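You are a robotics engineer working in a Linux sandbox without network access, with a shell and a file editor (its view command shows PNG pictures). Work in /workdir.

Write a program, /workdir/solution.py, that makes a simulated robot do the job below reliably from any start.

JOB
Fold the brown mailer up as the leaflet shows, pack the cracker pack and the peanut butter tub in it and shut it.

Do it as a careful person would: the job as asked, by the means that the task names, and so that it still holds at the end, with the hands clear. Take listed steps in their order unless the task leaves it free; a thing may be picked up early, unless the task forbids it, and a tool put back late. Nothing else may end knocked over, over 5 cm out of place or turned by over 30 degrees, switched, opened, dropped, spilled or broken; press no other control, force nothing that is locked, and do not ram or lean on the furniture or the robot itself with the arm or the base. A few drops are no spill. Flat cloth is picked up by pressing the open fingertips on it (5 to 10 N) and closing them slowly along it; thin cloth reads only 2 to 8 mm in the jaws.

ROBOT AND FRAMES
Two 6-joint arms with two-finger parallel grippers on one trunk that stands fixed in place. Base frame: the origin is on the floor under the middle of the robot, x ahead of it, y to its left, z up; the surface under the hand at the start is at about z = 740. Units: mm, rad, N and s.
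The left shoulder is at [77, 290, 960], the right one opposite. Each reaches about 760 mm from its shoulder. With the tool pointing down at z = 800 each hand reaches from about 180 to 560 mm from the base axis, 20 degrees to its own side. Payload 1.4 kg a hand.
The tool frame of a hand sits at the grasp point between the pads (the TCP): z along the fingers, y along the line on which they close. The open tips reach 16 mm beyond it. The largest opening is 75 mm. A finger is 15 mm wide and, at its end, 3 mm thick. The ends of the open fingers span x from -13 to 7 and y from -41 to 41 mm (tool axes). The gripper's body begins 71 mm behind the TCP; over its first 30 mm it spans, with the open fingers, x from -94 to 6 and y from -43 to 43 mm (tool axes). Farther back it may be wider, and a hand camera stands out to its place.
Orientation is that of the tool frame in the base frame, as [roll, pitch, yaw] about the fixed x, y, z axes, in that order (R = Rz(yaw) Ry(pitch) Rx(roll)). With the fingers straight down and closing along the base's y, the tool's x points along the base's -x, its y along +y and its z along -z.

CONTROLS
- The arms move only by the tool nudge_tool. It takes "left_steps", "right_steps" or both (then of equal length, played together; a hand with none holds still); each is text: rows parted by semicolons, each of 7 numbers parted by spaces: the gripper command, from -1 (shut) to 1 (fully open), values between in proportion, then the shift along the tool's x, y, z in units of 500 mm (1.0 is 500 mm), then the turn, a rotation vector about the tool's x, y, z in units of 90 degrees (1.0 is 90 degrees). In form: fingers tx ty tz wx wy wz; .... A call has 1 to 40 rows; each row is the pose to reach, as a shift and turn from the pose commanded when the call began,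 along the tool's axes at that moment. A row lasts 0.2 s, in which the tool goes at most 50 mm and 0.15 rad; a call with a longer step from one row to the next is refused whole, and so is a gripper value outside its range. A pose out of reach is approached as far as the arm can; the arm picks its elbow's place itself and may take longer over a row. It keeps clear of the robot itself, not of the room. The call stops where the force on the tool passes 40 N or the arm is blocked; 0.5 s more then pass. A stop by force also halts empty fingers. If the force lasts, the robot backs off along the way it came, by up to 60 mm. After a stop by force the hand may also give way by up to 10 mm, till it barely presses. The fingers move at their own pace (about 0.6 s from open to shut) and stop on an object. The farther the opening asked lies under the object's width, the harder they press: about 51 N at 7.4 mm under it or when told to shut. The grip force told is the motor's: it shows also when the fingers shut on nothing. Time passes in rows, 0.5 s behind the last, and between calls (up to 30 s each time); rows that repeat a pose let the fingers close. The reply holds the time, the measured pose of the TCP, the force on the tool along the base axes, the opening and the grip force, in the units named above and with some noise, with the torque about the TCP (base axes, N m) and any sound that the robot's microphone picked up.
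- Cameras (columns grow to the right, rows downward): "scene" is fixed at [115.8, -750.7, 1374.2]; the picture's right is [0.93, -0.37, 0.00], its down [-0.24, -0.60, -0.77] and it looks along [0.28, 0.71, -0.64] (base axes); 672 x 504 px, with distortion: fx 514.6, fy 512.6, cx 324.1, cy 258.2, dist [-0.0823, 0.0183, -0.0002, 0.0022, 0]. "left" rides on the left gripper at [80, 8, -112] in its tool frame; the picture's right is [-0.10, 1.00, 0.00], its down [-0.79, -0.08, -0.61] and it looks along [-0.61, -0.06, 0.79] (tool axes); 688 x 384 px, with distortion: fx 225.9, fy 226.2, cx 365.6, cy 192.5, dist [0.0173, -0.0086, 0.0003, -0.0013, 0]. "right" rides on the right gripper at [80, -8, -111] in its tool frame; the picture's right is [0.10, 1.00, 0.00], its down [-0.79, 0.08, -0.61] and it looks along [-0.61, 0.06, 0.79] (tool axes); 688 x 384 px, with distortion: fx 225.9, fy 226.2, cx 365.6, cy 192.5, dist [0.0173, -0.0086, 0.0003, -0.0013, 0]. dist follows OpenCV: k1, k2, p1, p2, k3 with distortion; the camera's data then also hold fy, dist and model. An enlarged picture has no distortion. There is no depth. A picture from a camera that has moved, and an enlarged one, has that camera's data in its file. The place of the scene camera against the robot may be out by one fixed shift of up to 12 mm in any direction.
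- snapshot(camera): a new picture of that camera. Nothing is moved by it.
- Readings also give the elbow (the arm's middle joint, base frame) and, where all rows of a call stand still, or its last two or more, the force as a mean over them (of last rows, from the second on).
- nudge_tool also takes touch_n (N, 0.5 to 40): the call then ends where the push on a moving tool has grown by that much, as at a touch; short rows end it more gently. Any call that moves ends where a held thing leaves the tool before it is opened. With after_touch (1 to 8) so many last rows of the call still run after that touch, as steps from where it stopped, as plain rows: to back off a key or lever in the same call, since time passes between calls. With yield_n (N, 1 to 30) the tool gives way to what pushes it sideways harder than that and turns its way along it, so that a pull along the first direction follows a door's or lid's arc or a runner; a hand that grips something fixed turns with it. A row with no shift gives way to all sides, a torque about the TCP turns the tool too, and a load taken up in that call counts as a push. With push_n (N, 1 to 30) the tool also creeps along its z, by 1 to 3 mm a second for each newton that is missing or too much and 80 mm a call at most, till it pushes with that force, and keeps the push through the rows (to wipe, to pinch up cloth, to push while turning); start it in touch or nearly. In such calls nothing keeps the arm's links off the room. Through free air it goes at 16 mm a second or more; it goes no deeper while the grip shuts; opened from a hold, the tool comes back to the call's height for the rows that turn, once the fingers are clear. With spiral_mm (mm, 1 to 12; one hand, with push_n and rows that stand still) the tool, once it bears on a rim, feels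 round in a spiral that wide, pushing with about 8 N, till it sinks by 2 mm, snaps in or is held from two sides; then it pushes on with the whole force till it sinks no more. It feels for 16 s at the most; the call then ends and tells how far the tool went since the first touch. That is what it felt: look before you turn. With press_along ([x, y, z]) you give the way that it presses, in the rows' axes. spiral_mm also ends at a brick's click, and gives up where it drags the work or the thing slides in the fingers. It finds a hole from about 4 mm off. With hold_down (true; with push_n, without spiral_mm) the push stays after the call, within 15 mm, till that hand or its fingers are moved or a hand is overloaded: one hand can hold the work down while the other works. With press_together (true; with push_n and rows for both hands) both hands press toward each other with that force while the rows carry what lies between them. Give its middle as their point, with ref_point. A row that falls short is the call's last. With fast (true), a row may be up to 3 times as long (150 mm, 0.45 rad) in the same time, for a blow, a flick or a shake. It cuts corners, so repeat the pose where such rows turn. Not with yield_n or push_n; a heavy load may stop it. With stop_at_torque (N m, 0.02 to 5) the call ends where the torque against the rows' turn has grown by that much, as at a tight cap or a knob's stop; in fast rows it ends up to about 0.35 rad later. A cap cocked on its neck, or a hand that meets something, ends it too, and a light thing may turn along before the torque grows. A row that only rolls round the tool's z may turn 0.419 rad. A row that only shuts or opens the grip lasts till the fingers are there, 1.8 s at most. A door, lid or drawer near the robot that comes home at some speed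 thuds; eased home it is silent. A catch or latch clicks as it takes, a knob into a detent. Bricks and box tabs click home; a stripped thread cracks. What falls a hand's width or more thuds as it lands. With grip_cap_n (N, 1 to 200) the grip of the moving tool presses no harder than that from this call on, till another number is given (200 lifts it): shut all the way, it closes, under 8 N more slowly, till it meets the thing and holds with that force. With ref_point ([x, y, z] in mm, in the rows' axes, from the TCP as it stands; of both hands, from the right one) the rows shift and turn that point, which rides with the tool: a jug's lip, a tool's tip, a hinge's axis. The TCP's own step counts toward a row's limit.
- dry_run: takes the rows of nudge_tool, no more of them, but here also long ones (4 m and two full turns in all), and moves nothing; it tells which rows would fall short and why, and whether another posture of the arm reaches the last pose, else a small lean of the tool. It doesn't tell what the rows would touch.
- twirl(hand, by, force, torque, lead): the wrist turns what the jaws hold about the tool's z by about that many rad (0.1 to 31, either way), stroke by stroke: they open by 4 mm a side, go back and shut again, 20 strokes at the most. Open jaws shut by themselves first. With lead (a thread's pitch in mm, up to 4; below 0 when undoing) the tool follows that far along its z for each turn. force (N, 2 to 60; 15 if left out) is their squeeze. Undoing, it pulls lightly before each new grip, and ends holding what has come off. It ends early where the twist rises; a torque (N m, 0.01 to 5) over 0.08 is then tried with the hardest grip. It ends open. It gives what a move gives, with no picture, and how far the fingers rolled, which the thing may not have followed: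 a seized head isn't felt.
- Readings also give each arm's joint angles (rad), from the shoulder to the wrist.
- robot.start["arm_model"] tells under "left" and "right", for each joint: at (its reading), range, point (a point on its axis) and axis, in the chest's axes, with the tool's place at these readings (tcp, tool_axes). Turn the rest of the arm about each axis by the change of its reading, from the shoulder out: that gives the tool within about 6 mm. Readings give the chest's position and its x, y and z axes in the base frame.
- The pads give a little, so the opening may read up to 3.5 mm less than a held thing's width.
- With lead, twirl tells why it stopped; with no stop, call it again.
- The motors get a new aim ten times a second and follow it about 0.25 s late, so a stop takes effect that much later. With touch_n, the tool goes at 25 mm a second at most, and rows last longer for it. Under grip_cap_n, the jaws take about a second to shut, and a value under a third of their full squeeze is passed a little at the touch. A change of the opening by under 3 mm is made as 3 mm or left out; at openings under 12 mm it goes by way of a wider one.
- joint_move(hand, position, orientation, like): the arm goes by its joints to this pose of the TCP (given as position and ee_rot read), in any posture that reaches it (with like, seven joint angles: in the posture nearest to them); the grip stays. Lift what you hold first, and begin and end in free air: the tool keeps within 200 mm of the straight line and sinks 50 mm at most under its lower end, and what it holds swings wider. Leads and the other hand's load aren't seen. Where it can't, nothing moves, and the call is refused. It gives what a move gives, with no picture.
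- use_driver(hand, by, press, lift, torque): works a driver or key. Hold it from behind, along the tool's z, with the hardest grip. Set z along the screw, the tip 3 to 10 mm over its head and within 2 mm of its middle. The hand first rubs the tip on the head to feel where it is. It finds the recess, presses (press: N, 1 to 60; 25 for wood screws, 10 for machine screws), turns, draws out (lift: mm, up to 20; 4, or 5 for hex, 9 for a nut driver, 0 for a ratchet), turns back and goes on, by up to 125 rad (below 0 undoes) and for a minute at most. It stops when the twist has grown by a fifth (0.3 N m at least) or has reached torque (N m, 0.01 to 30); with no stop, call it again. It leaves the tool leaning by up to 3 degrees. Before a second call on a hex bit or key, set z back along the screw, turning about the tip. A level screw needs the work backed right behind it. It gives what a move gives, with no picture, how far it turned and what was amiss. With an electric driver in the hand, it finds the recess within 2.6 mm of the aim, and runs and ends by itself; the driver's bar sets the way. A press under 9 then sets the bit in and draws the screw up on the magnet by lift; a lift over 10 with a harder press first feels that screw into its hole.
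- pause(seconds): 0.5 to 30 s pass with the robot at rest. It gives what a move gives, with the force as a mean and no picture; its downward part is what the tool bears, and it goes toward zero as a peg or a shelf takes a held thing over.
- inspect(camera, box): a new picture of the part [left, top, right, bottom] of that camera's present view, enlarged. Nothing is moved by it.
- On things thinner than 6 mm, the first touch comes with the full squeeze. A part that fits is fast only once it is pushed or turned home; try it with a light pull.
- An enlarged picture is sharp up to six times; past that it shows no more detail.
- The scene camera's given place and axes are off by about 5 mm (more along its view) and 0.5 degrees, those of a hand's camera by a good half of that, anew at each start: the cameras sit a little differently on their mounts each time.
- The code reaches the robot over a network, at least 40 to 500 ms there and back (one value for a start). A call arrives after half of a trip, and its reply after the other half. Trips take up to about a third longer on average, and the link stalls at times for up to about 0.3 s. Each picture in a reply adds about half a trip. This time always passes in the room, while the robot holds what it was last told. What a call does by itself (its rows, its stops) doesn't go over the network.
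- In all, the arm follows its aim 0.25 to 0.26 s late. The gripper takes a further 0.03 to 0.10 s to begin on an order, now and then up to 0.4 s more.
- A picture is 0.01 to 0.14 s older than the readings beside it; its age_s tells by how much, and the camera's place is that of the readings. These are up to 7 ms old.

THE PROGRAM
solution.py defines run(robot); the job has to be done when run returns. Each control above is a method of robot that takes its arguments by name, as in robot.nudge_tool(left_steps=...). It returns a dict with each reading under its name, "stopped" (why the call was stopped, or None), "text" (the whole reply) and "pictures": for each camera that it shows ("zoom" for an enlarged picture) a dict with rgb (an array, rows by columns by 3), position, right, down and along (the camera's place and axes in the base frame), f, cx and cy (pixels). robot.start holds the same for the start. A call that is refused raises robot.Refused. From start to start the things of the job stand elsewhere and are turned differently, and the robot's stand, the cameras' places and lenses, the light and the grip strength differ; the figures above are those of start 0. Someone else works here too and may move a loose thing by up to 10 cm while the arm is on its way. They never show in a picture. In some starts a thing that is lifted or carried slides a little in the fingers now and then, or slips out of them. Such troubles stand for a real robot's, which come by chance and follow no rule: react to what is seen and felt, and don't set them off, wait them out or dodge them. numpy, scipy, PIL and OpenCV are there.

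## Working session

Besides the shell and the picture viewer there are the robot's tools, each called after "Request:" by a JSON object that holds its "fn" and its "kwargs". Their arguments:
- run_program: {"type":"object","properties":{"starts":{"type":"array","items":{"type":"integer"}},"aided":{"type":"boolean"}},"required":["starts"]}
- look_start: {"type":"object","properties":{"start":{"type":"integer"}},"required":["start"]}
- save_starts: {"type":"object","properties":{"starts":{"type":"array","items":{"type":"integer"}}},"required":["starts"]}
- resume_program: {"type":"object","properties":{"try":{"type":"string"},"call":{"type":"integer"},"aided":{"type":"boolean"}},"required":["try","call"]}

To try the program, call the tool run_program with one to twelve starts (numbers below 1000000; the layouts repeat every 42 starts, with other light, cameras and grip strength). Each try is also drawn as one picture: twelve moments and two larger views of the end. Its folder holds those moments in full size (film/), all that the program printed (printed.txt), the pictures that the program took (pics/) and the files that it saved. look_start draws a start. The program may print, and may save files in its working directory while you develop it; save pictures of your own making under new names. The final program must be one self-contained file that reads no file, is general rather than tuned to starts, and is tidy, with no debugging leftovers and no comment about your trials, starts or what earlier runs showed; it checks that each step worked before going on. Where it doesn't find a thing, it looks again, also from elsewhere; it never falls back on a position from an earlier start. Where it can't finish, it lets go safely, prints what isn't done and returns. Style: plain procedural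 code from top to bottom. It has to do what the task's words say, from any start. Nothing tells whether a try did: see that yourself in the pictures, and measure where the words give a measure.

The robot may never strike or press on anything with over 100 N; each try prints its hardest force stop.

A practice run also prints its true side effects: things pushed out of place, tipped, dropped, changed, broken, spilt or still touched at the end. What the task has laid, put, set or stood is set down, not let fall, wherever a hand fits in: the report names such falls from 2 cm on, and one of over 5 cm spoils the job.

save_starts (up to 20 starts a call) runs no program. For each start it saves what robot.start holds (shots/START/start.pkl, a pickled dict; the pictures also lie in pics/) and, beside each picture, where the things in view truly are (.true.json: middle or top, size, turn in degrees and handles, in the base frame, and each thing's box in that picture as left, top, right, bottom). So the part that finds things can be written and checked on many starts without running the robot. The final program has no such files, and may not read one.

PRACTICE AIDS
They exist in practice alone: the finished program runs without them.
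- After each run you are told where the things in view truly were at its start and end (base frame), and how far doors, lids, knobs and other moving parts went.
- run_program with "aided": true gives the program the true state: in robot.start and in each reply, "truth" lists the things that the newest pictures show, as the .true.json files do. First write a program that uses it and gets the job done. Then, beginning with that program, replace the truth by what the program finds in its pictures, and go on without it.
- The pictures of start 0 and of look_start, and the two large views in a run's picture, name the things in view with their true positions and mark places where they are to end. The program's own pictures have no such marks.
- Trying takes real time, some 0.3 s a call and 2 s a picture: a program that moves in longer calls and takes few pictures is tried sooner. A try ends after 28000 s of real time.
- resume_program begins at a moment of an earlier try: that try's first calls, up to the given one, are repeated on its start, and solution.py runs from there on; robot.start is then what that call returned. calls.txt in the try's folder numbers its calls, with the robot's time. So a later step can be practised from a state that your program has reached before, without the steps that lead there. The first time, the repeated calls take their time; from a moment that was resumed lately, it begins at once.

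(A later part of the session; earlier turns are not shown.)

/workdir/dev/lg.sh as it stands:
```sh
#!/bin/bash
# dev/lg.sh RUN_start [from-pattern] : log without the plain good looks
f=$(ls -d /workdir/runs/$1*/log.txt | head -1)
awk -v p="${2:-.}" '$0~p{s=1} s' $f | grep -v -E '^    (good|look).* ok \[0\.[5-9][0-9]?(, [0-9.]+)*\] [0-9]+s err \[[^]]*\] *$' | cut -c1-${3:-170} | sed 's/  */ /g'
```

```bash
cd /workdir; ls; wc -l src/*.py; dev/lg.sh 090_start53 hold_back 220 | head -120
```

```text
dev
pics
runs
shots
solution.py
src
start0
   60 src/a_geom.py
  141 src/b_model.py
  164 src/c_vision.py
  221 src/d_arm.py
  182 src/e_look.py
   95 src/f_hands.py
   70 src/g_survey.py
  235 src/h_walls.py
  133 src/i_roll.py
  198 src/j_goods.py
  172 src/k_lid.py
   46 src/z_run.py
 1717 total
== hold_back_wall t=400 c194 box [396 -7 1] F=89 B=86 L=-2 lfe=89 lbe=91 rfe=92 rbe=91
 raise_side right c199 box [395 -7 0] ro=90 rt=7 ri=5
 turn_back_wall l c203 box [391 -3 -2] B=84 lbe=94 rfe=93 rbe=93 ri=1
 break_top_crease right c205 box [391 -3 -2] rfe=97 rt=5
 look c206 r ok [0.5, 0.51, 0.51] 1s err [-12. 1.1 -0.5] rfe=91(97)!! B=87(84) ro=48(91)!! rt=51(5)!!
 roll_inner_wall right c208 box [392 15 -5] F=92 lbe=99 rfe=90 ro=5 rt=94 ri=7
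 seat_tabs right -> False c232 box [391 16 -5] ro=2 rt=91
 leave_side_wall right c235 box [391 16 -5] ro=27 rt=54 ri=4
>> Not done: the tabs of the right wall did not click into their slots
```

```bash
cd /workdir; cat src/i_roll.py src/z_run.py
```

```text
# ---------------------------------------------------------------- rolling the side walls

OUTER, INNER = 1, -1


def astride_side(hand, w, z, out=0.0):
    """Across the middle of a side, leaning well away from the upright lid."""
    return spot(hand, 1, w, z, 0, out, 29)


def finger_at(hand, which, w, z, opening, out, inward=0, down=0):
    """The aim and opening that put the outer or the inner fingertip at w and z, pushing inwards and down."""
    w, z = (w, z) - which * polar(opening / 2, -out)
    force = mailer_pose()[:3, :3] @ (0, -SIDE[hand] * inward, -down)
    return pressing(hand, astride_side(hand, w, z, out), force, TIP + (0, which * SIDE[hand] * opening / 2, 0)), opening


def finger_place(hand, which):
    tip = TIP + (0, which * SIDE[hand] * state['reply'][hand + '_opening'] / 2, 0)
    return carry(inverse(mailer_pose()) @ tool(hand), tip) * (1, SIDE[hand], 1)


def raise_side(hand):
    """The other hand tips the tray, so that a finger gets under the side's edge and can raise it."""
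    keeper = other(hand)
    level, edge = aimed(keeper), mailer_pose() @ pose((0, SIDE[keeper] * 108, 0))
    move({keeper: edge @ pose(rotation=turn('x', 6.5 * SIDE[hand])) @ inverse(edge) @ level}, step=5)
    move({hand: [finger_at(hand, OUTER, 280, 90, 75, 40), finger_at(hand, OUTER, 275, 24, 75, 40)]}, step=25)
    move({hand: [finger_at(hand, OUTER, 268, 9, 75, 40), finger_at(hand, OUTER, 234, 9, 75, 40)]}, step=8)
    move({keeper: level, hand: finger_at(hand, OUTER, 234, 18, 75, 40)}, step=5)
    move({hand: [finger_at(hand, OUTER, *polar(radius, degrees) + (108.3, 1.5), 75, out, 3 * np.sin(np.radians(degrees)))
                 for radius, degrees, out in ((127, 22, 40), (124, 45, 40), (114, 65, 35), (100, 80, 27), (90, 89, 20))]}, step=8)


def break_top_crease(hand):
    """Pushes just above the narrow top strip, which a push on the far edge would leave straight.

    If the strip comes to rest on the back wall's end, that wall is eased back a little.
    """
    move({hand: raised(aimed(hand), 90 - finger_place(hand, OUTER)[2])}, step=5)
    push = [finger_at(hand, OUTER, w, z, 75, 20, inward, down)
            for w, z, inward, down in ((105, 88, 6, 6), (101, 86, 8, 12), (96, 83, 7, 14), (92, 77, 4, 15))]
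    move({hand: push}, step=5)
    if finger_place(hand, OUTER)[2] > 71 and 'back' not in state['latched']:
        move({hand: finger_at(hand, OUTER, 94, 79, 75, 20, 2, 4)}, step=5)
        turn_back_wall([other(hand)], fold('back') - 3, mailer_place())
        move({hand: push[-1]}, step=5)
    move({hand: [finger_at(hand, OUTER, w, z, 75, out)
                 for w, z, out in ((92, 76, 20), (105, 90, 20), (150, 90, 30), (175, 110, 30), (180, 160, 30))]}, step=12)


def roll_inner_wall(hand):
    """Takes the inner wall over the ears and down with the inner finger, while the outer one meets the outer wall.

    The fingertip keeps its distance from the crease, as it would drag the tray along rather than slide on the card.
    """
    move({hand: [finger_at(hand, INNER, 200, 165, 40, 35), finger_at(hand, INNER, 190, 111, 40, 35)]}, step=20)
    move({hand: [finger_at(hand, INNER, w, z, opening, out, down=down) for w, z, opening, out, down in (
        (140, 112, 60, 35, 0), (107, 119, 70, 35, 0), (75, 110, 75, 35, 1), (55, 92, 75, 30, 2), (48, 72, 75, 25, 2),
        (51, 52, 68, 15, 3), (59, 36, 57, 5, 3), (68, 26, 46, 0, 3), (77, 20, 36, 0, 3), (85, 18, 27, 0, 0),
        (92, 18, 19, 0, -2))]}, step=7)


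def seat_tabs(hand):
    """Squeezes the double wall lightly till the tabs stand over their slots, then slides the grip down till they click."""
    for _ in range(3):
        move({hand: [tool(hand)] * 2}, step=8)
        for _ in range(6):
            set_grip(hand, 14)
            if set_grip(hand, 8.5) < 9.6 and state['reply'][hand + '_grip_force'] < 14:
                break
        start = tool(hand)
        for newtons in (14, 20):
            if state['clicks'] < 2:
                move({hand: [pushing(hand, start, (0, 0, -newtons))] * 2}, step=4)
        if state['clicks'] >= 2:
            return True
        let_go([hand], 16)
        move({hand: astride_side(hand, 104, 20)}, step=5)
    return False


def hold_side_wall(hand):
    grasp = astride_side(hand, 105, 28)
    move({hand: [(backed(grasp, 95), 45), backed(grasp, 60)]})
    move({hand: grasp}, step=15)
    set_grip(hand, 0)
    move({hand: pushing(hand, tool(hand), (0, 0, -15))}, step=6)


def leave_side_wall(hand):
    let_go([hand], 40)
    move({hand: backed(tool(hand), 90)}, step=15)


def roll_side(hand):
    state['clicks'] = 0
    raise_side(hand)
    break_top_crease(hand)
    state['folds'] = {**state['folds'], hand + ' outer': 50.0, hand + ' top': 52.0, hand + ' inner': 3.0}
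    loosen(6, 3)
    look(cameras=[hand])
    roll_inner_wall(hand)
    latched = seat_tabs(hand)
    leave_side_wall(hand)
    if not latched:
        raise Failure('the tabs of the %s wall did not click into their slots' % hand)
    fast = {'front': 89.5, 'back': 88.0, hand + ' front ear': 90.0, hand + ' back ear': 90.0,
            hand + ' outer': 90.0, hand + ' top': 80.5, hand + ' inner': 99.5}
    state['folds'] = {**state['folds'], **fast}
    state['latched'].update(fast)


def change_holder():
    measure(hands=['right'])
    hold_side_wall('right')
    leave_back_ears(['left'])
    measure(hands=['left'])


def press_top(hand):
    """Presses the top strip level, which sets the tabs deep in their slots."""
    top = spot(hand, 0, 102, 72, 90, -5, 20)
    move({hand: (raised(top, 70), 0)})
    move({hand: raised(top, 15)}, step=25)
    settle({hand: raised(top, 12)})
    lag = pose((carry(aimed(hand), TIP) - carry(tool(hand), TIP)) * (1, 1, 0))
    move({hand: [lag @ top] + [lag @ pressing(hand, top, (0, 0, -16))] * 8}, step=6)
    lift_off([hand], 70)
    stand_back([hand])
    state['folds'] = {**state['folds'], hand + ' top': 86.5, hand + ' inner': 93.5}


# ---------------------------------------------------------------- the job

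def withdraw():
    """Lets go of whatever card is held and takes both hands clear."""
    let_go(HANDS, 36)
    for hand in HANDS:
        move({hand: backed(aimed(hand), 60)}, step=15)
    for hand in HANDS:
        move({hand: spot(hand, 300, 330, 190, 30, frame=ON_TABLE)})


def run(robot):
    begin(robot)
    try:
        find_blank()
        survey((20, 130, 110, 80, 15, 0))
        places = {name: clear_away(name) for name in GOODS}
        square_blank()
        for hand in HANDS:
            fold_back_ear(hand)
        make_room_in_front()
        fold_front_wall()
        for hand in HANDS:
            fold_front_ear(hand)
        hold_back_wall()
        roll_side('right')
        change_holder()
        roll_side('left')
        leave_side_wall('right')
        measure()
        for hand in HANDS:
            press_top(hand)
        measure()
        for name, place in places.items():
            pack_good(name, place)
        measure_lid({'lid': (-9, 9)})
        bend_wings()
        bend_flap()
        tuck_wings()
        shut_lid()
        print('The mailer is folded, packed and shut.')
    except (Failure, robot.Refused) as reason:
        print('Not done:', reason)
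    withdraw()
```

```bash
cd /workdir; cat src/a_geom.py src/b_model.py src/c_vision.py src/d_arm.py
```

```text
import re

import cv2
import numpy as np
from scipy.optimize import least_squares
from scipy.spatial.distance import cdist
from scipy.spatial.transform import Rotation

HANDS = ('left', 'right')
SIDE = {'left': 1.0, 'right': -1.0}
TABLE = 740.0
DOWN = np.diag([-1.0, 1.0, -1.0])
TIP = np.array([-3.0, 0.0, 16.0])
state = {}


# ---------------------------------------------------------------- poses

def pose(position=(0, 0, 0), rotation=np.eye(3)):
    T = np.eye(4)
    T[:3, :3], T[:3, 3] = rotation, position
    return T


def turn(axes, *degrees):
    """Rotation about the fixed axes named, in that order."""
    return Rotation.from_euler(axes, degrees if len(axes) > 1 else degrees[0], degrees=True).as_matrix()


def spin(vector):
    return cv2.Rodrigues(np.asarray(vector, float))[0]


def rotvec(R):
    return Rotation.from_matrix(R).as_rotvec()


def inverse(T):
    return pose(-T[:3, :3].T @ T[:3, 3], T[:3, :3].T)


def carry(T, points):
    return np.asarray(points, float) @ T[:3, :3].T + T[:3, 3]


def between(A, B, t):
    return pose(A[:3, 3] + t * (B[:3, 3] - A[:3, 3]), A[:3, :3] @ spin(t * rotvec(A[:3, :3].T @ B[:3, :3])))


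def apart(A, B):
    return np.linalg.norm(A[:3, 3] - B[:3, 3]), np.linalg.norm(rotvec(A[:3, :3].T @ B[:3, :3]))


def twist(T):
    return np.r_[T[:3, 3], rotvec(T[:3, :3])]


def untwist(x):
    return pose(x[:3], spin(x[3:6]))


# ---------------------------------------------------------------- the mailer
# Mailer frame: origin under the middle of the floor panel, u towards the lid, v to the left, z up.

CARD = 3.0


def both_halves(half):
    return half + [(u, -v) for u, v in half[::-1]]


def make_panels():
    """name: (parent, point on the crease, its axis, outline in the flat blank)."""
    notch = [(-134.5 + 10.5 * np.cos(a), 10.5 * np.sin(a)) for a in np.radians([15, 45, 70, 90])]
    corner = [(304.7 + 20 * np.sin(a), 72 + 20 * np.cos(a)) for a in np.radians([0, 30, 60, 90])]
    panels = {
        'floor': (None, (0, 0), (0, 0), both_halves([(-66.5, 108.3), (66.5, 108.3)])),
        'front': ('floor', (-66.5, 0), (0, 1), both_halves(notch + [(-134.5, 105), (-66.5, 105)])),
        'back': ('floor', (66.5, 0), (0, -1), both_halves([(66.5, 105), (135.5, 105)])),
        'lid': ('back', (135.5, 0), (0, -1), both_halves([(135.5, 97), (264, 97)])),
        'flap': ('lid', (264, 0), (0, -1), both_halves([(264, 92)] + corner))}
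    ear = [(68.5, 105), (68.5, 162.5), (72.5, 166.5), (117, 166.5), (129.5, 141), (132, 105)]
    inner = [(62.5, 184.1), (60.5, 250), (48, 250), (45.5, 253), (24.5, 253), (22, 250)]
    wing = [(136.5, 97), (138, 106), (143, 117), (152, 128), (165, 139), (178, 148), (191, 156), (235, 156), (256, 97)]
    for hand, s in SIDE.items():
        for name, parent, v, outline in (
                ('front ear', 'front', 105, [(-u, v) for u, v in ear]),
                ('back ear', 'back', 105, ear),
                ('outer', 'floor', 108.3, [(-67.3, 108.3), (-67.3, 177.3), (67.3, 177.3), (67.3, 108.3)]),
                ('top', hand + ' outer', 177.3, [(-62.5, 177.3), (-62.5, 184.1), (62.5, 184.1), (62.5, 177.3)]),
                ('inner', hand + ' top', 184.1, inner + [(-u, v) for u, v in inner[::-1]]),
                ('wing', 'lid', 97, wing)):
            panels[hand + ' ' + name] = (parent, (0, s * v), (s, 0), [(a, s * b) for a, b in outline])
    return panels


PANELS = make_panels()
NAMES = list(PANELS)
SLOTS = [[(a * 21, b * 99), (a * 49, b * 99), (a * 49, b * 103.5), (a * 21, b * 103.5)] for a in (1, -1) for b in (1, -1)]


def panel_poses(folds):
    """Where each panel is in the mailer frame, for crease angles in degrees."""
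    poses = {'floor': np.eye(4)}
    for name in NAMES[1:]:
        parent, point, axis, _ = PANELS[name]
        R, p = spin(np.radians(folds.get(name, 0.0)) * np.r_[axis, 0.0]), np.r_[point, CARD / 2]
        poses[name] = poses[parent] @ pose(p - R @ p, R)
    return poses


def make_rim(spacing=5.0):
    """Points along all panel rims: panel, place, outward normal, and the crease it lies on (0: a cut edge)."""
    rows = []
    for k, name in enumerate(NAMES):
        creases = [(j, PANELS[n]) for j, n in enumerate(NAMES) if j and name in (n, PANELS[n][0])]
        for loop, sign in [(PANELS[name][3], 1)] + [(slot, -1) for slot in SLOTS if k == 0]:
            loop = np.array(loop, float)
            sign *= np.sign(cv2.contourArea(loop.astype(np.float32), oriented=True))
            for a, b in zip(loop, np.roll(loop, -1, 0)):
                length = np.linalg.norm(b - a)
                count = int(round(length / (spacing if len(loop) > 4 or length > 30 else spacing / 2)))
                normal = sign * np.array([b[1] - a[1], a[0] - b[0]]) / length
                for p in a + np.outer((np.arange(count) + 0.5) / max(count, 1), b - a):
                    on = [j for j, (_, point, axis, _) in creases
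                          if abs((p - point) @ normal) < 0.2 and abs(normal @ axis) < 0.01]
                    rows.append(np.r_[k, p, normal, on[0] if on else 0])
    rows = np.array(rows)
    zeros = np.zeros((len(rows), 1))
    return rows[:, 0].astype(int), np.c_[rows[:, 1:3], zeros], np.c_[rows[:, 3:5], zeros], rows[:, 5].astype(int)


def make_sheet():
    """Map of the flat blank, 2 cells a millimetre, holding each panel's number plus one."""
    sheet = np.zeros((1100, 1100), np.uint8)
    for k, name in enumerate(NAMES):
        cv2.fillPoly(sheet, [np.int32((np.array(PANELS[name][3]) + (160, 275)) * 32)], k + 1, shift=4)
    return sheet


RIM_PANEL, RIM_POINT, RIM_NORMAL, RIM_CREASE = make_rim()
SHEET = make_sheet()


def hangs_on(name, crease):
    return name is not None and (name == crease or hangs_on(PANELS[name][0], crease))


def first_hit(eye, points, poses, skip=None):
    """For rays from eye through points: the share of the way at which card is met, and which panel (-1: none)."""
    nearest, panel = np.full(len(points), np.inf), np.full(len(points), -1)
    for k, name in enumerate(NAMES):
        back = inverse(poses[name])
        e, ray = carry(back, eye), (points - eye) @ back[:3, :3].T
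        for level in (0.3, CARD - 0.3):
            t = (level - e[2]) / np.where(np.abs(ray[:, 2]) < 1e-6, 1e-6, ray[:, 2])
            cell = np.clip((e[:2] + t[:, None] * ray[:, :2] + (160, 275)) * 2 + 0.5, 0, 1099).astype(int)
            hit = (SHEET[cell[:, 1], cell[:, 0]] == k + 1) & (t > 0) & (t < nearest)
            if skip is not None:
                hit &= skip != k
            nearest[hit], panel[hit] = t[hit], k
    return nearest, panel


def visible_edges(eye, folds, only):
    """The rim points of the panels named that show as edges from eye: panel, place in the blank, and direction in the blank."""
    poses = panel_poses(folds)
    stack = np.array([poses[n] for n in NAMES])
    local_eye = np.array([carry(inverse(T), eye) for T in stack])[RIM_PANEL]
    side_seen = ((local_eye - RIM_POINT) * RIM_NORMAL).sum(1) > 0
    bent = np.array([True] + [abs(folds.get(n, 0.0)) > 40 for n in NAMES[1:]])[RIM_CREASE]
    wanted = bent & np.isin(NAMES, only)[RIM_PANEL]
    chosen, points = [], []
    for level, face_seen in ((CARD, local_eye[:, 2] > CARD), (0.0, local_eye[:, 2] < 0)):
        index = np.nonzero((face_seen | side_seen) & wanted & ((RIM_CREASE == 0) | (level == 0)))[0]
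        chosen.append(index)
        points.append(RIM_POINT[index] + (0, 0, level))
    chosen, points = np.concatenate(chosen), np.vstack(points)
    panel = RIM_PANEL[chosen]
    placed = np.einsum('nij,nj->ni', stack[panel, :3, :3], points) + stack[panel, :3, 3]
    share = first_hit(eye, placed, poses, skip=panel)[0]
    free = (1 - share) * np.linalg.norm(placed - eye, axis=1) < 1.0
    return panel[free], points[free], np.cross((0, 0, 1), RIM_NORMAL[chosen[free]])


# ---------------------------------------------------------------- the hand

def hand_parts(opening):
    """Corners of the convex pieces of a hand, in its tool frame."""
    def block(x, y, z):
        return [(a, b, c) for a in x for b in y for c in z]

    parts = [block((-94, 7), (-46, 46), (-72, -101)), block((-80, -8), (-35, 35), (-101, -260)),
             block((-10, 105), (-25, 25), (-135, -100))]
    for s in (1, -1):
        def layer(x, thickness, z):
            return block(x, (s * opening / 2, s * (opening / 2 + thickness)), (z,))
        neck, root = layer((-22, 6), 7, -17), layer((-62, 7), 21, -52)
        parts += [layer((-8, 3), 3, 16) + neck, neck + root, root + layer((-94, 7), 23, -64) + layer((-94, 7), 23, -73)]
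    return [np.array(part, float) for part in parts]


# ---------------------------------------------------------------- pictures

def given_pose(picture):
    axes = np.array([picture['right'], picture['down'], picture['along']]).T
    return pose(picture['position'], Rotation.from_matrix(axes).as_matrix())


def prepare(picture):
    """A picture without distortion, with its camera pose, log colours and the slopes of brightness and hue."""
    K = np.array([[picture['f'], 0, picture['cx']], [0, picture.get('fy', picture['f']), picture['cy']], [0, 0, 1.0]])
    rgb = np.ascontiguousarray(picture['rgb'])
    if picture.get('dist') is not None:
        rgb = cv2.undistort(rgb, K, np.array(picture['dist'], float))
    log = np.log(cv2.GaussianBlur(rgb.astype(np.float32), (0, 0), 0.8) + 6)
    hue = log[..., 0] - log[..., 2]
    hidden = cv2.dilate(np.uint8(rgb.max(2) == 0), np.ones((5, 5)))
    layers = [log.mean(2), cv2.GaussianBlur(hue, (0, 0), 0.8)]
    slopes = [cv2.Sobel(a, cv2.CV_32F, dx, 1 - dx, scale=1 / 8) for a in layers for dx in (1, 0)]
    return {'rgb': rgb, 'K': K, 'pose': given_pose(picture), 'log': log, 'hue': hue,
            'hidden': hidden.astype(np.float32), 'slopes': np.dstack(slopes)}


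def hide(view, parts, margin):
    """Marks the pixels covered by convex pieces, given in the camera's frame, as hidden."""
    mask = np.zeros(view['hidden'].shape, np.uint8)
    for corners in parts:
        if corners[:, 2].min() > 8:
            cv2.fillConvexPoly(mask, cv2.convexHull(np.int32(np.clip(pixels(view, corners), -9000, 9000))), 1)
    view['hidden'] = np.maximum(view['hidden'], cv2.dilate(mask, np.ones((2 * margin + 1,) * 2)))


def pixels(view, points):
    """Pixels of points given in the camera's frame."""
    p = points @ view['K'].T
    return p[..., :2] / np.maximum(p[..., 2:], 1.0)


def sample(image, where, outside=0.0):
    where = np.asarray(where, np.float32)
    grid = where if where.ndim == 3 else where[:, None]
    values = cv2.remap(image, grid, None, cv2.INTER_LINEAR, borderValue=(outside,) * 4)
    return values if where.ndim == 3 else values[:, 0]


def edge_strength(view, where, normal):
    """From 0 to 1: how clearly the picture has an edge across normal at these pixels."""
    g = sample(view['slopes'], where)
    nx, ny = normal[:, :1], normal[:, 1:]
    across = np.hypot((g[..., 0] * nx + g[..., 1] * ny) / 0.05, (g[..., 2] * nx + g[..., 3] * ny) / 0.025)
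    along = np.hypot((g[..., 0] * ny - g[..., 1] * nx) / 0.05, (g[..., 2] * ny - g[..., 3] * nx) / 0.025)
    clear = np.maximum(across - 1.5 * along, 0) ** 2
    return clear / (1 + clear) * (1 - sample(view['hidden'], where, 1.0))


def place_edges(view, edges, mailer, folds):
    """Edge points in the mailer's and the camera's frame, their pixels, and their normals in the picture."""
    panel, points, tangents = edges
    poses = panel_poses(folds)
    stack = np.array([poses[n] for n in NAMES])[panel]
    inside = np.einsum('nij,nj->ni', stack[:, :3, :3], points) + stack[:, :3, 3]
    seen = carry(mailer, inside)
    where = pixels(view, seen)
    along = pixels(view, seen + np.einsum('nij,nj->ni', stack[:, :3, :3], tangents) @ mailer[:3, :3].T) - where
    scale = np.maximum(np.linalg.norm(along, axis=1), 1e-9)
    return inside, seen, where, along[:, ::-1] * (1, -1) / scale[:, None], np.minimum(scale, 1.5), poses


def edges_in_view(view, mailer, folds, only=NAMES):
    edges = visible_edges(inverse(mailer)[:3, 3], folds, only)
    seen, where = place_edges(view, edges, mailer, folds)[1:3]
    keep = (seen[:, 2] > 20) & (sample(view['hidden'], where, 1.0) < 0.5)
    return [a[keep] for a in edges]


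def edge_support(view, mailer, folds, only=NAMES, slack=1.5):
    """Edge strength met by each visible rim point, the weight of each and its pixel."""
    edges = edges_in_view(view, mailer, folds, only)
    if not len(edges[0]):
        return np.zeros(0), np.zeros(0), np.zeros((0, 2))
    where, normal, scale = place_edges(view, edges, mailer, folds)[2:5]
    offsets = np.linspace(-slack, slack, 5)[None, :, None]
    return edge_strength(view, where[:, None] + offsets * normal[:, None], normal).max(1), scale, where


def fit_mailer(view, mailer, folds, free, prior, start, only=NAMES):
    """Draws the mailer's rims onto the picture's edges.

    mailer is its expected pose in the camera's frame, free the creases that may change, prior the information
    matrix of the shift, turn and crease angles (degrees). Gives the pose, the folds and the picture's information.
    """
    x = np.array(start, float)
    moved = np.array([[hangs_on(n, crease) for crease in free] for n in NAMES], float).reshape(len(NAMES), -1)
    information = np.zeros_like(prior)

    def current():
        return mailer @ untwist(x), {**folds, **{n: folds.get(n, 0.0) + d for n, d in zip(free, x[6:])}}

    for width in (5, 3, 2, 1.3, 1):
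        edges = edges_in_view(view, *current(), only)
        if len(edges[0]) < 20:
            break
        offsets = np.arange(-3 * width - 1, 3 * width + 1.01, max(0.5, width / 6))
        for _ in range(3):
            T, now = current()
            inside, seen, where, normal, scale, poses = place_edges(view, edges, T, now)
            strength = edge_strength(view, where[:, None] + offsets[None, :, None] * normal[:, None], normal)
            bell = np.exp(-0.5 * (offsets / width) ** 2)
            belief = strength ** 2 * bell
            total = belief.sum(1) + 1e-9
            shift = belief @ offsets / total
            weight = scale * total / (total + 0.03 * bell.sum()) / (4 * (1 + 0.25 * width ** 2))
            slope = normal * np.diag(view['K'])[:2] / seen[:, 2:]
            slope = np.c_[slope, -(slope * seen[:, :2]).sum(1) / seen[:, 2]] @ T[:3, :3]
            columns = [slope, np.cross(inside, slope)]
            for j, name in enumerate(free):
                axis = poses[name][:3, :3] @ np.r_[PANELS[name][2], 0.0]
                arm = inside - carry(poses[name], np.r_[PANELS[name][1], CARD / 2])
                columns.append((np.radians(np.cross(axis, arm) * slope).sum(1) * moved[edges[0], j])[:, None])
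            J = np.hstack(columns)
            information = J.T @ (J * weight[:, None])
            x += 1.3 * np.linalg.solve(information + prior, J.T @ (weight * shift) - prior @ x)
    return *current(), information


def edge_maps(view, blur):
    """Blurred edge strength for eight directions, stacked one under the other."""
    if ('maps', blur) not in view:
        g, maps = view['slopes'], []
        for a in np.arange(8) * np.pi / 8:
            nx, ny = np.float32([np.cos(a), np.sin(a)])
            across = np.hypot((g[..., 0] * nx + g[..., 1] * ny) / 0.05, (g[..., 2] * nx + g[..., 3] * ny) / 0.025)
            along = np.hypot((g[..., 0] * ny - g[..., 1] * nx) / 0.05, (g[..., 2] * ny - g[..., 3] * nx) / 0.025)
            clear = np.maximum(across - 1.5 * along, 0) ** 2
            strength = (clear / (1 + clear)) ** 2 * (1 - view['hidden'])
            near = cv2.GaussianBlur(cv2.dilate(strength, np.ones((3, 3))), (0, 0), blur)
            maps.append(near - cv2.GaussianBlur(near, (0, 0), 4 * blur))
        view['maps', blur] = maps
    return view['maps', blur]


def rate_poses(view, mailer, folds, changes, blur, only=NAMES):
    """How well the rims meet edges for each change of the mailer's pose (in the mailer's frame)."""
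    edges = [a[::2] for a in visible_edges(inverse(mailer)[:3, 3], folds, only)]
    inside, _, _, normal, scale, _ = place_edges(view, edges, mailer, folds)
    direction = np.int32(np.round(np.arctan2(normal[:, 1], normal[:, 0]) * 8 / np.pi)) % 8
    poses, score = mailer @ np.asarray(changes), np.zeros(len(changes))
    for k, image in enumerate(edge_maps(view, blur)):
        points = inside[direction == k]
        if len(points):
            seen = points @ poses[:, :3, :3].transpose(0, 2, 1) + poses[:, None, :3, 3]
            score += sample(image, pixels(view, seen)) @ scale[direction == k]
    return score


def best_few(scores, places, count, distance):
    chosen = []
    for k in np.argsort(-scores):
        if all(np.linalg.norm(places[k] - places[j]) > distance for j in chosen):
            chosen.append(k)
            if len(chosen) == count:
                break
    return chosen


# ---------------------------------------------------------------- the arms
# state['x'] holds all that is estimated from pictures, state['P'] its covariance: for each arm its joint offsets,
# sag, joint gains, base and camera mount errors; the scene camera's error; the mailer's x, y and turn.

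JOINT_RANGE = np.array([[-2.58, 2.58], [-1.535, 2.059], [0.035, 3.054], [-1.535, 1.535], [0.035, 3.106], [-2.059, 2.059]])
JOINT_STIFFNESS = np.array([80, 80, 80, 10, 10, 10.0])
LINK_WEIGHT = np.array([14.4, 9.6, 4.6, 3.9, 7.8])
STRAIGHT_ELBOW = 0.45
WRIST_TO_TCP = np.array([44.0, 0.0, 166.3])
BLOCK = {'left': slice(0, 30), 'right': slice(30, 60), 'scene': slice(60, 66), 'mailer': slice(66, 69)}
MM_DEG = np.array([1, 1, 1, np.pi / 180, np.pi / 180, np.pi / 180])
ARM_MEAN = np.r_[np.zeros(6), 0, 0.05, 0.12, 0.4, 0.4, 0.4, np.zeros(18)]
ARM_SPREAD = np.r_[1, 1.5, 1.5, 3, 2.5, 3.5, 0.01, 0.08, 0.1, 0.4, 0.6, 0.6, 0.5, 0.4, 0.6, 0.6, 0.4, 0.2,
                   4, 4, 3, 0.4, 0.7, 0.1, 2, 2, 2, 0.3, 0.3, 0.3]


class Failure(Exception):
    pass


def arm_chain(hand, q):
    """The tool's pose at joint angles q, with a point on each joint's axis and that axis."""
    s = SIDE[hand]
    R, p, points, axes = np.eye(3), np.array([60, 300 * s, 960.0]), [], []
    for link, axis, angle in (((0, 0, 0), (0, 0, -s), q[0]), ((20, 0, 0), (0, 1, 0), q[1]),
                              ((0, 0, 264), (0, 1, 0), q[2]), ((-60, 0, 245), (0, 1, 0), q[3] - np.pi / 2),
                              ((74, 0, 0), (0, 0, s), q[4] - np.pi / 2), ((0, 0, 0), (-s, 0, 0), q[5])):
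        p = p + R @ link
        points.append(p)
        axes.append(R @ axis)
        R = R @ spin(np.multiply(axis, angle))
    R = R @ [[0, 0, 1], [0, 1, 0], [-1, 0, 0]]
    return pose(p + R @ WRIST_TO_TCP, R), np.array(points), np.array(axes)


def joints_for(hand, T):
    """Joint angles that give the tool pose T, or come as near as the arm's length allows."""
    s = SIDE[hand]
    wrist = T[:3, 3] - T[:3, :3] @ WRIST_TO_TCP - (60, 300 * s, 960)
    heading = np.arctan2(wrist[1], wrist[0])
    R = spin([0, 0, -heading]) @ T[:3, :3]
    pitch, swing = np.arctan2(-R[2, 2], R[0, 2]), np.arcsin(np.clip(R[1, 2], -1, 1))
    across = (spin([0, pitch, 0]) @ spin([0, 0, swing])).T @ R[:, 1]
    out, up = np.hypot(*wrist[:2]) - 20 - 74 * np.cos(pitch), wrist[2] + 74 * np.sin(pitch)
    upper, fore = 264.0, np.hypot(245, 60)
    elbow = np.arccos(np.clip((out ** 2 + up ** 2 - upper ** 2 - fore ** 2) / (2 * upper * fore), -1, 0.99))
    shoulder = np.arctan2(out, up) - np.arctan2(fore * np.sin(elbow), upper + fore * np.cos(elbow))
    elbow += np.arctan2(60, 245)
    return np.array([-s * heading, shoulder, elbow, pitch - shoulder - elbow + np.pi / 2, np.pi / 2 + s * swing,
                     -s * np.arctan2(across[2], across[1])])


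def joint_margin(hand, T):
    q = joints_for(hand, T)
    return min((q - JOINT_RANGE[:, 0]).min(), (JOINT_RANGE[:, 1] - q).min(), q[2] - STRAIGHT_ELBOW)


def joint_errors(hand, q, errors):
    T, p, axes = arm_chain(hand, q)
    centres = np.array([(p[1] + p[2]) / 2, (p[2] + p[3]) / 2, (p[3] + p[4]) / 2, p[4], carry(T, (-30, 0, -100))])
    lever = (centres[None] - p[:, None]) / 1000
    load = np.triu(lever[..., 0] * axes[:, 1:2] - lever[..., 1] * axes[:, :1], -1) @ LINK_WEIGHT
    return np.radians(errors[0] + errors[1] * load + errors[2] * (q - (0.5, 0.5, 1.5, 0.8, 1.5, 0.5)))


def base_error(hand, errors):
    base = pose((60, 300 * SIDE[hand], 960))
    return base @ untwist(errors[3] * MM_DEG) @ inverse(base)


def true_tool(hand, reading, x=None):
    """Where the tool truly is when the robot reads this pose."""
    errors, q = (state['x'] if x is None else x)[BLOCK[hand]].reshape(5, 6), joints_for(hand, reading)
    return base_error(hand, errors) @ arm_chain(hand, q + joint_errors(hand, q, errors))[0]


def reading_for(hand, T):
    """The pose to command so that the tool truly gets to T."""
    errors = state['x'][BLOCK[hand]].reshape(5, 6)
    goal = joints_for(hand, inverse(base_error(hand, errors)) @ T)
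    q = goal - joint_errors(hand, goal - joint_errors(hand, goal, errors), errors)
    return arm_chain(hand, np.clip(q, JOINT_RANGE[:, 0] + 0.015, JOINT_RANGE[:, 1] - 0.015))[0]


def pressing(hand, T, force, point=TIP):
    """The pose to aim at so that the soft arm, held at T, pushes with this force (base axes) at a point of the tool."""
    q = joints_for(hand, T)
    _, points, axes = arm_chain(hand, q)
    torques = np.cross(axes, (carry(T, point) - points) / 1000) @ force
    return arm_chain(hand, q + torques / JOINT_STIFFNESS)[0]


def reading(hand):
    reply = state['reply']
    return pose(reply[hand + '_position'], Rotation.from_euler('xyz', reply[hand + '_ee_rot']).as_matrix())


def tool(hand):
    return true_tool(hand, reading(hand))


def aimed(hand):
    return true_tool(hand, state['command'][hand])


def begin(robot):
    state.update(robot=robot, reply=robot.start, opening={hand: 75.0 for hand in HANDS}, folds={}, latched=set(), unsure=set(), clicks=0,
                 x=np.r_[ARM_MEAN, ARM_MEAN, np.zeros(6), 360, 0, 0], random=np.random.default_rng(0),
                 P=np.diag(np.r_[ARM_SPREAD, ARM_SPREAD, 8, 8, 8, 0.5, 0.5, 0.5, 70, 90, 30] ** 2))
    state['command'] = {hand: reading(hand) for hand in HANDS}
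    state['mount'] = {hand: inverse(reading(hand)) @ given_pose(robot.start['pictures'][hand]) for hand in HANDS}


# ---------------------------------------------------------------- moving

def on_the_way(hand, A, B, share):
    """A pose on the straight line from A to B; wide turns are made as the joints would make them."""
    T = between(A, B, share)
    if apart(A, B)[1] > 0.5 and share < 1:
        T[:3, :3] = arm_chain(hand, (1 - share) * joints_for(hand, A) + share * joints_for(hand, B))[0][:3, :3]
    return T


def plan_rows(paths, step):
    """One command and opening a row, taking the hands together through their lists of true poses and openings."""
    rows = {hand: [(state['command'][hand], state['opening'][hand])] for hand in paths}
    at = {hand: (aimed(hand), state['opening'][hand]) for hand in paths}
    for k in range(max(len(path) for path in paths.values())):
        to = {hand: path[min(k, len(path) - 1)] for hand, path in paths.items()}
        gaps = np.array([apart(at[hand][0], to[hand][0]) for hand in paths])
        count = max(1, int(np.ceil((gaps / (step, min(0.13, step / 100))).max() - 0.01)))
        for share in np.arange(1, count + 1) / count:
            goals = {hand: reading_for(hand, on_the_way(hand, at[hand][0], to[hand][0], share)) for hand in paths}
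            parts = int(max(np.divide(apart(rows[hand][-1][0], T), (48, 0.145)).max() for hand, T in goals.items())) + 1
            for hand, T in goals.items():
                opening = at[hand][1] + share * (to[hand][1] - at[hand][1])
                rows[hand] += [(between(rows[hand][-1][0], T, (i + 1) / parts), opening) for i in range(parts)]
        at = to
    return {hand: line[1:] for hand, line in rows.items()}


def with_openings(hand, path):
    """A pose, or a list of poses and (pose, opening) pairs, as a list of pairs."""
    opening, pairs = state['opening'][hand], []
    for item in path if isinstance(path, list) else [path]:
        T, opening = item if isinstance(item, tuple) else (item, opening)
        pairs.append((T, opening))
    return pairs


def play(rows, options):
    """Sends up to 40 rows for each hand. Gives the number of rows that were played before any stop."""
    steps = {}
    for hand, line in rows.items():
        back = inverse(state['command'][hand])
        numbers = [np.r_[opening / 37.5 - 1, twist(back @ T) / np.repeat([500, np.pi / 2], 3)] for T, opening in line]
        steps[hand + '_steps'] = '; '.join(' '.join('%.5f' % n for n in row) for row in numbers)
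    reply = state['reply'] = state['robot'].nudge_tool(**steps, **options)
    last = re.search(r'(?:stopped in|as far as the arm can:) row (\d+)', (reply['stopped'] or '') + reply['text'])
    done = int(last[1]) if last else len(line)
    state['clicks'] += reply['text'].count('click')
    for hand, line in rows.items():
        state['command'][hand], state['opening'][hand] = line[done - 1]
    for hand in HANDS:
        if reply['stopped'] or hand + ' hand out of reach' in reply['text']:
            state['command'][hand] = reading(hand)
            state['unsure'].add(hand)
    return done


def move(paths, step=40.0, **options):
    """Plays a path for each hand named, in steps of so many millimetres. Gives False if a hand was blocked."""
    rows = plan_rows({hand: with_openings(hand, path) for hand, path in paths.items()}, step)
    waiting = {hand: (state['command'][hand], state['opening'][hand]) for hand in HANDS if hand not in paths}
    while len(next(iter(rows.values()))):
        done = play({hand: line[:40] for hand, line in rows.items()}, options)
        rows = {hand: line[done:] for hand, line in rows.items()}
        stopped = state['reply']['stopped']
        blocked = bool(stopped) and 'held thing' not in stopped or 'would meet' in state['reply']['text']
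        if stopped or 'out of reach' in state['reply']['text']:
            goals = {**(waiting if stopped else {}), **{hand: line[0] for hand, line in rows.items() if line and not blocked}}
            if goals:
                play(plan_rows({hand: [(true_tool(hand, T), opening)] for hand, (T, opening) in goals.items()}, 10), {})
        if blocked:
            return False
    return True


def resync(hands):
    """After a stop the robot's command is only known roughly; in free air a move by the joints sets it anew."""
    for hand in hands:
        T = state['command'][hand]
        if hand in state['unsure'] or apart(T, reading(hand))[0] > 10:
            try:
                state['reply'] = state['robot'].joint_move(
                    hand=hand, position=T[:3, 3].tolist(), like=list(state['reply'][hand + '_joint angles']),
                    orientation=Rotation.from_matrix(T[:3, :3]).as_euler('xyz').tolist())
                state['unsure'].discard(hand)
            except state['robot'].Refused:
                pass


def pause(seconds):
    state['reply'] = state['robot'].pause(seconds=seconds)


def set_grip(hand, opening, newtons=200):
    """Opens or shuts a hand where it stands, and gives the opening that it then reads."""
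    move({hand: [(aimed(hand), opening)] * 5}, grip_cap_n=newtons)
    return state['reply'][hand + '_opening']


def settle(goals, tolerance=1.5, tries=3):
    """Works off the joints' friction: corrects the aim till the fingertips stand at their goals."""
    for _ in range(tries):
        misses = {hand: carry(goal, TIP) - carry(tool(hand), TIP) for hand, goal in goals.items()}
        off = {hand: miss for hand, miss in misses.items() if np.linalg.norm(miss) > tolerance}
        if not off:
            return
        move({hand: pose(0.8 * np.clip(miss, -8, 8)) @ aimed(hand) for hand, miss in off.items()})
```

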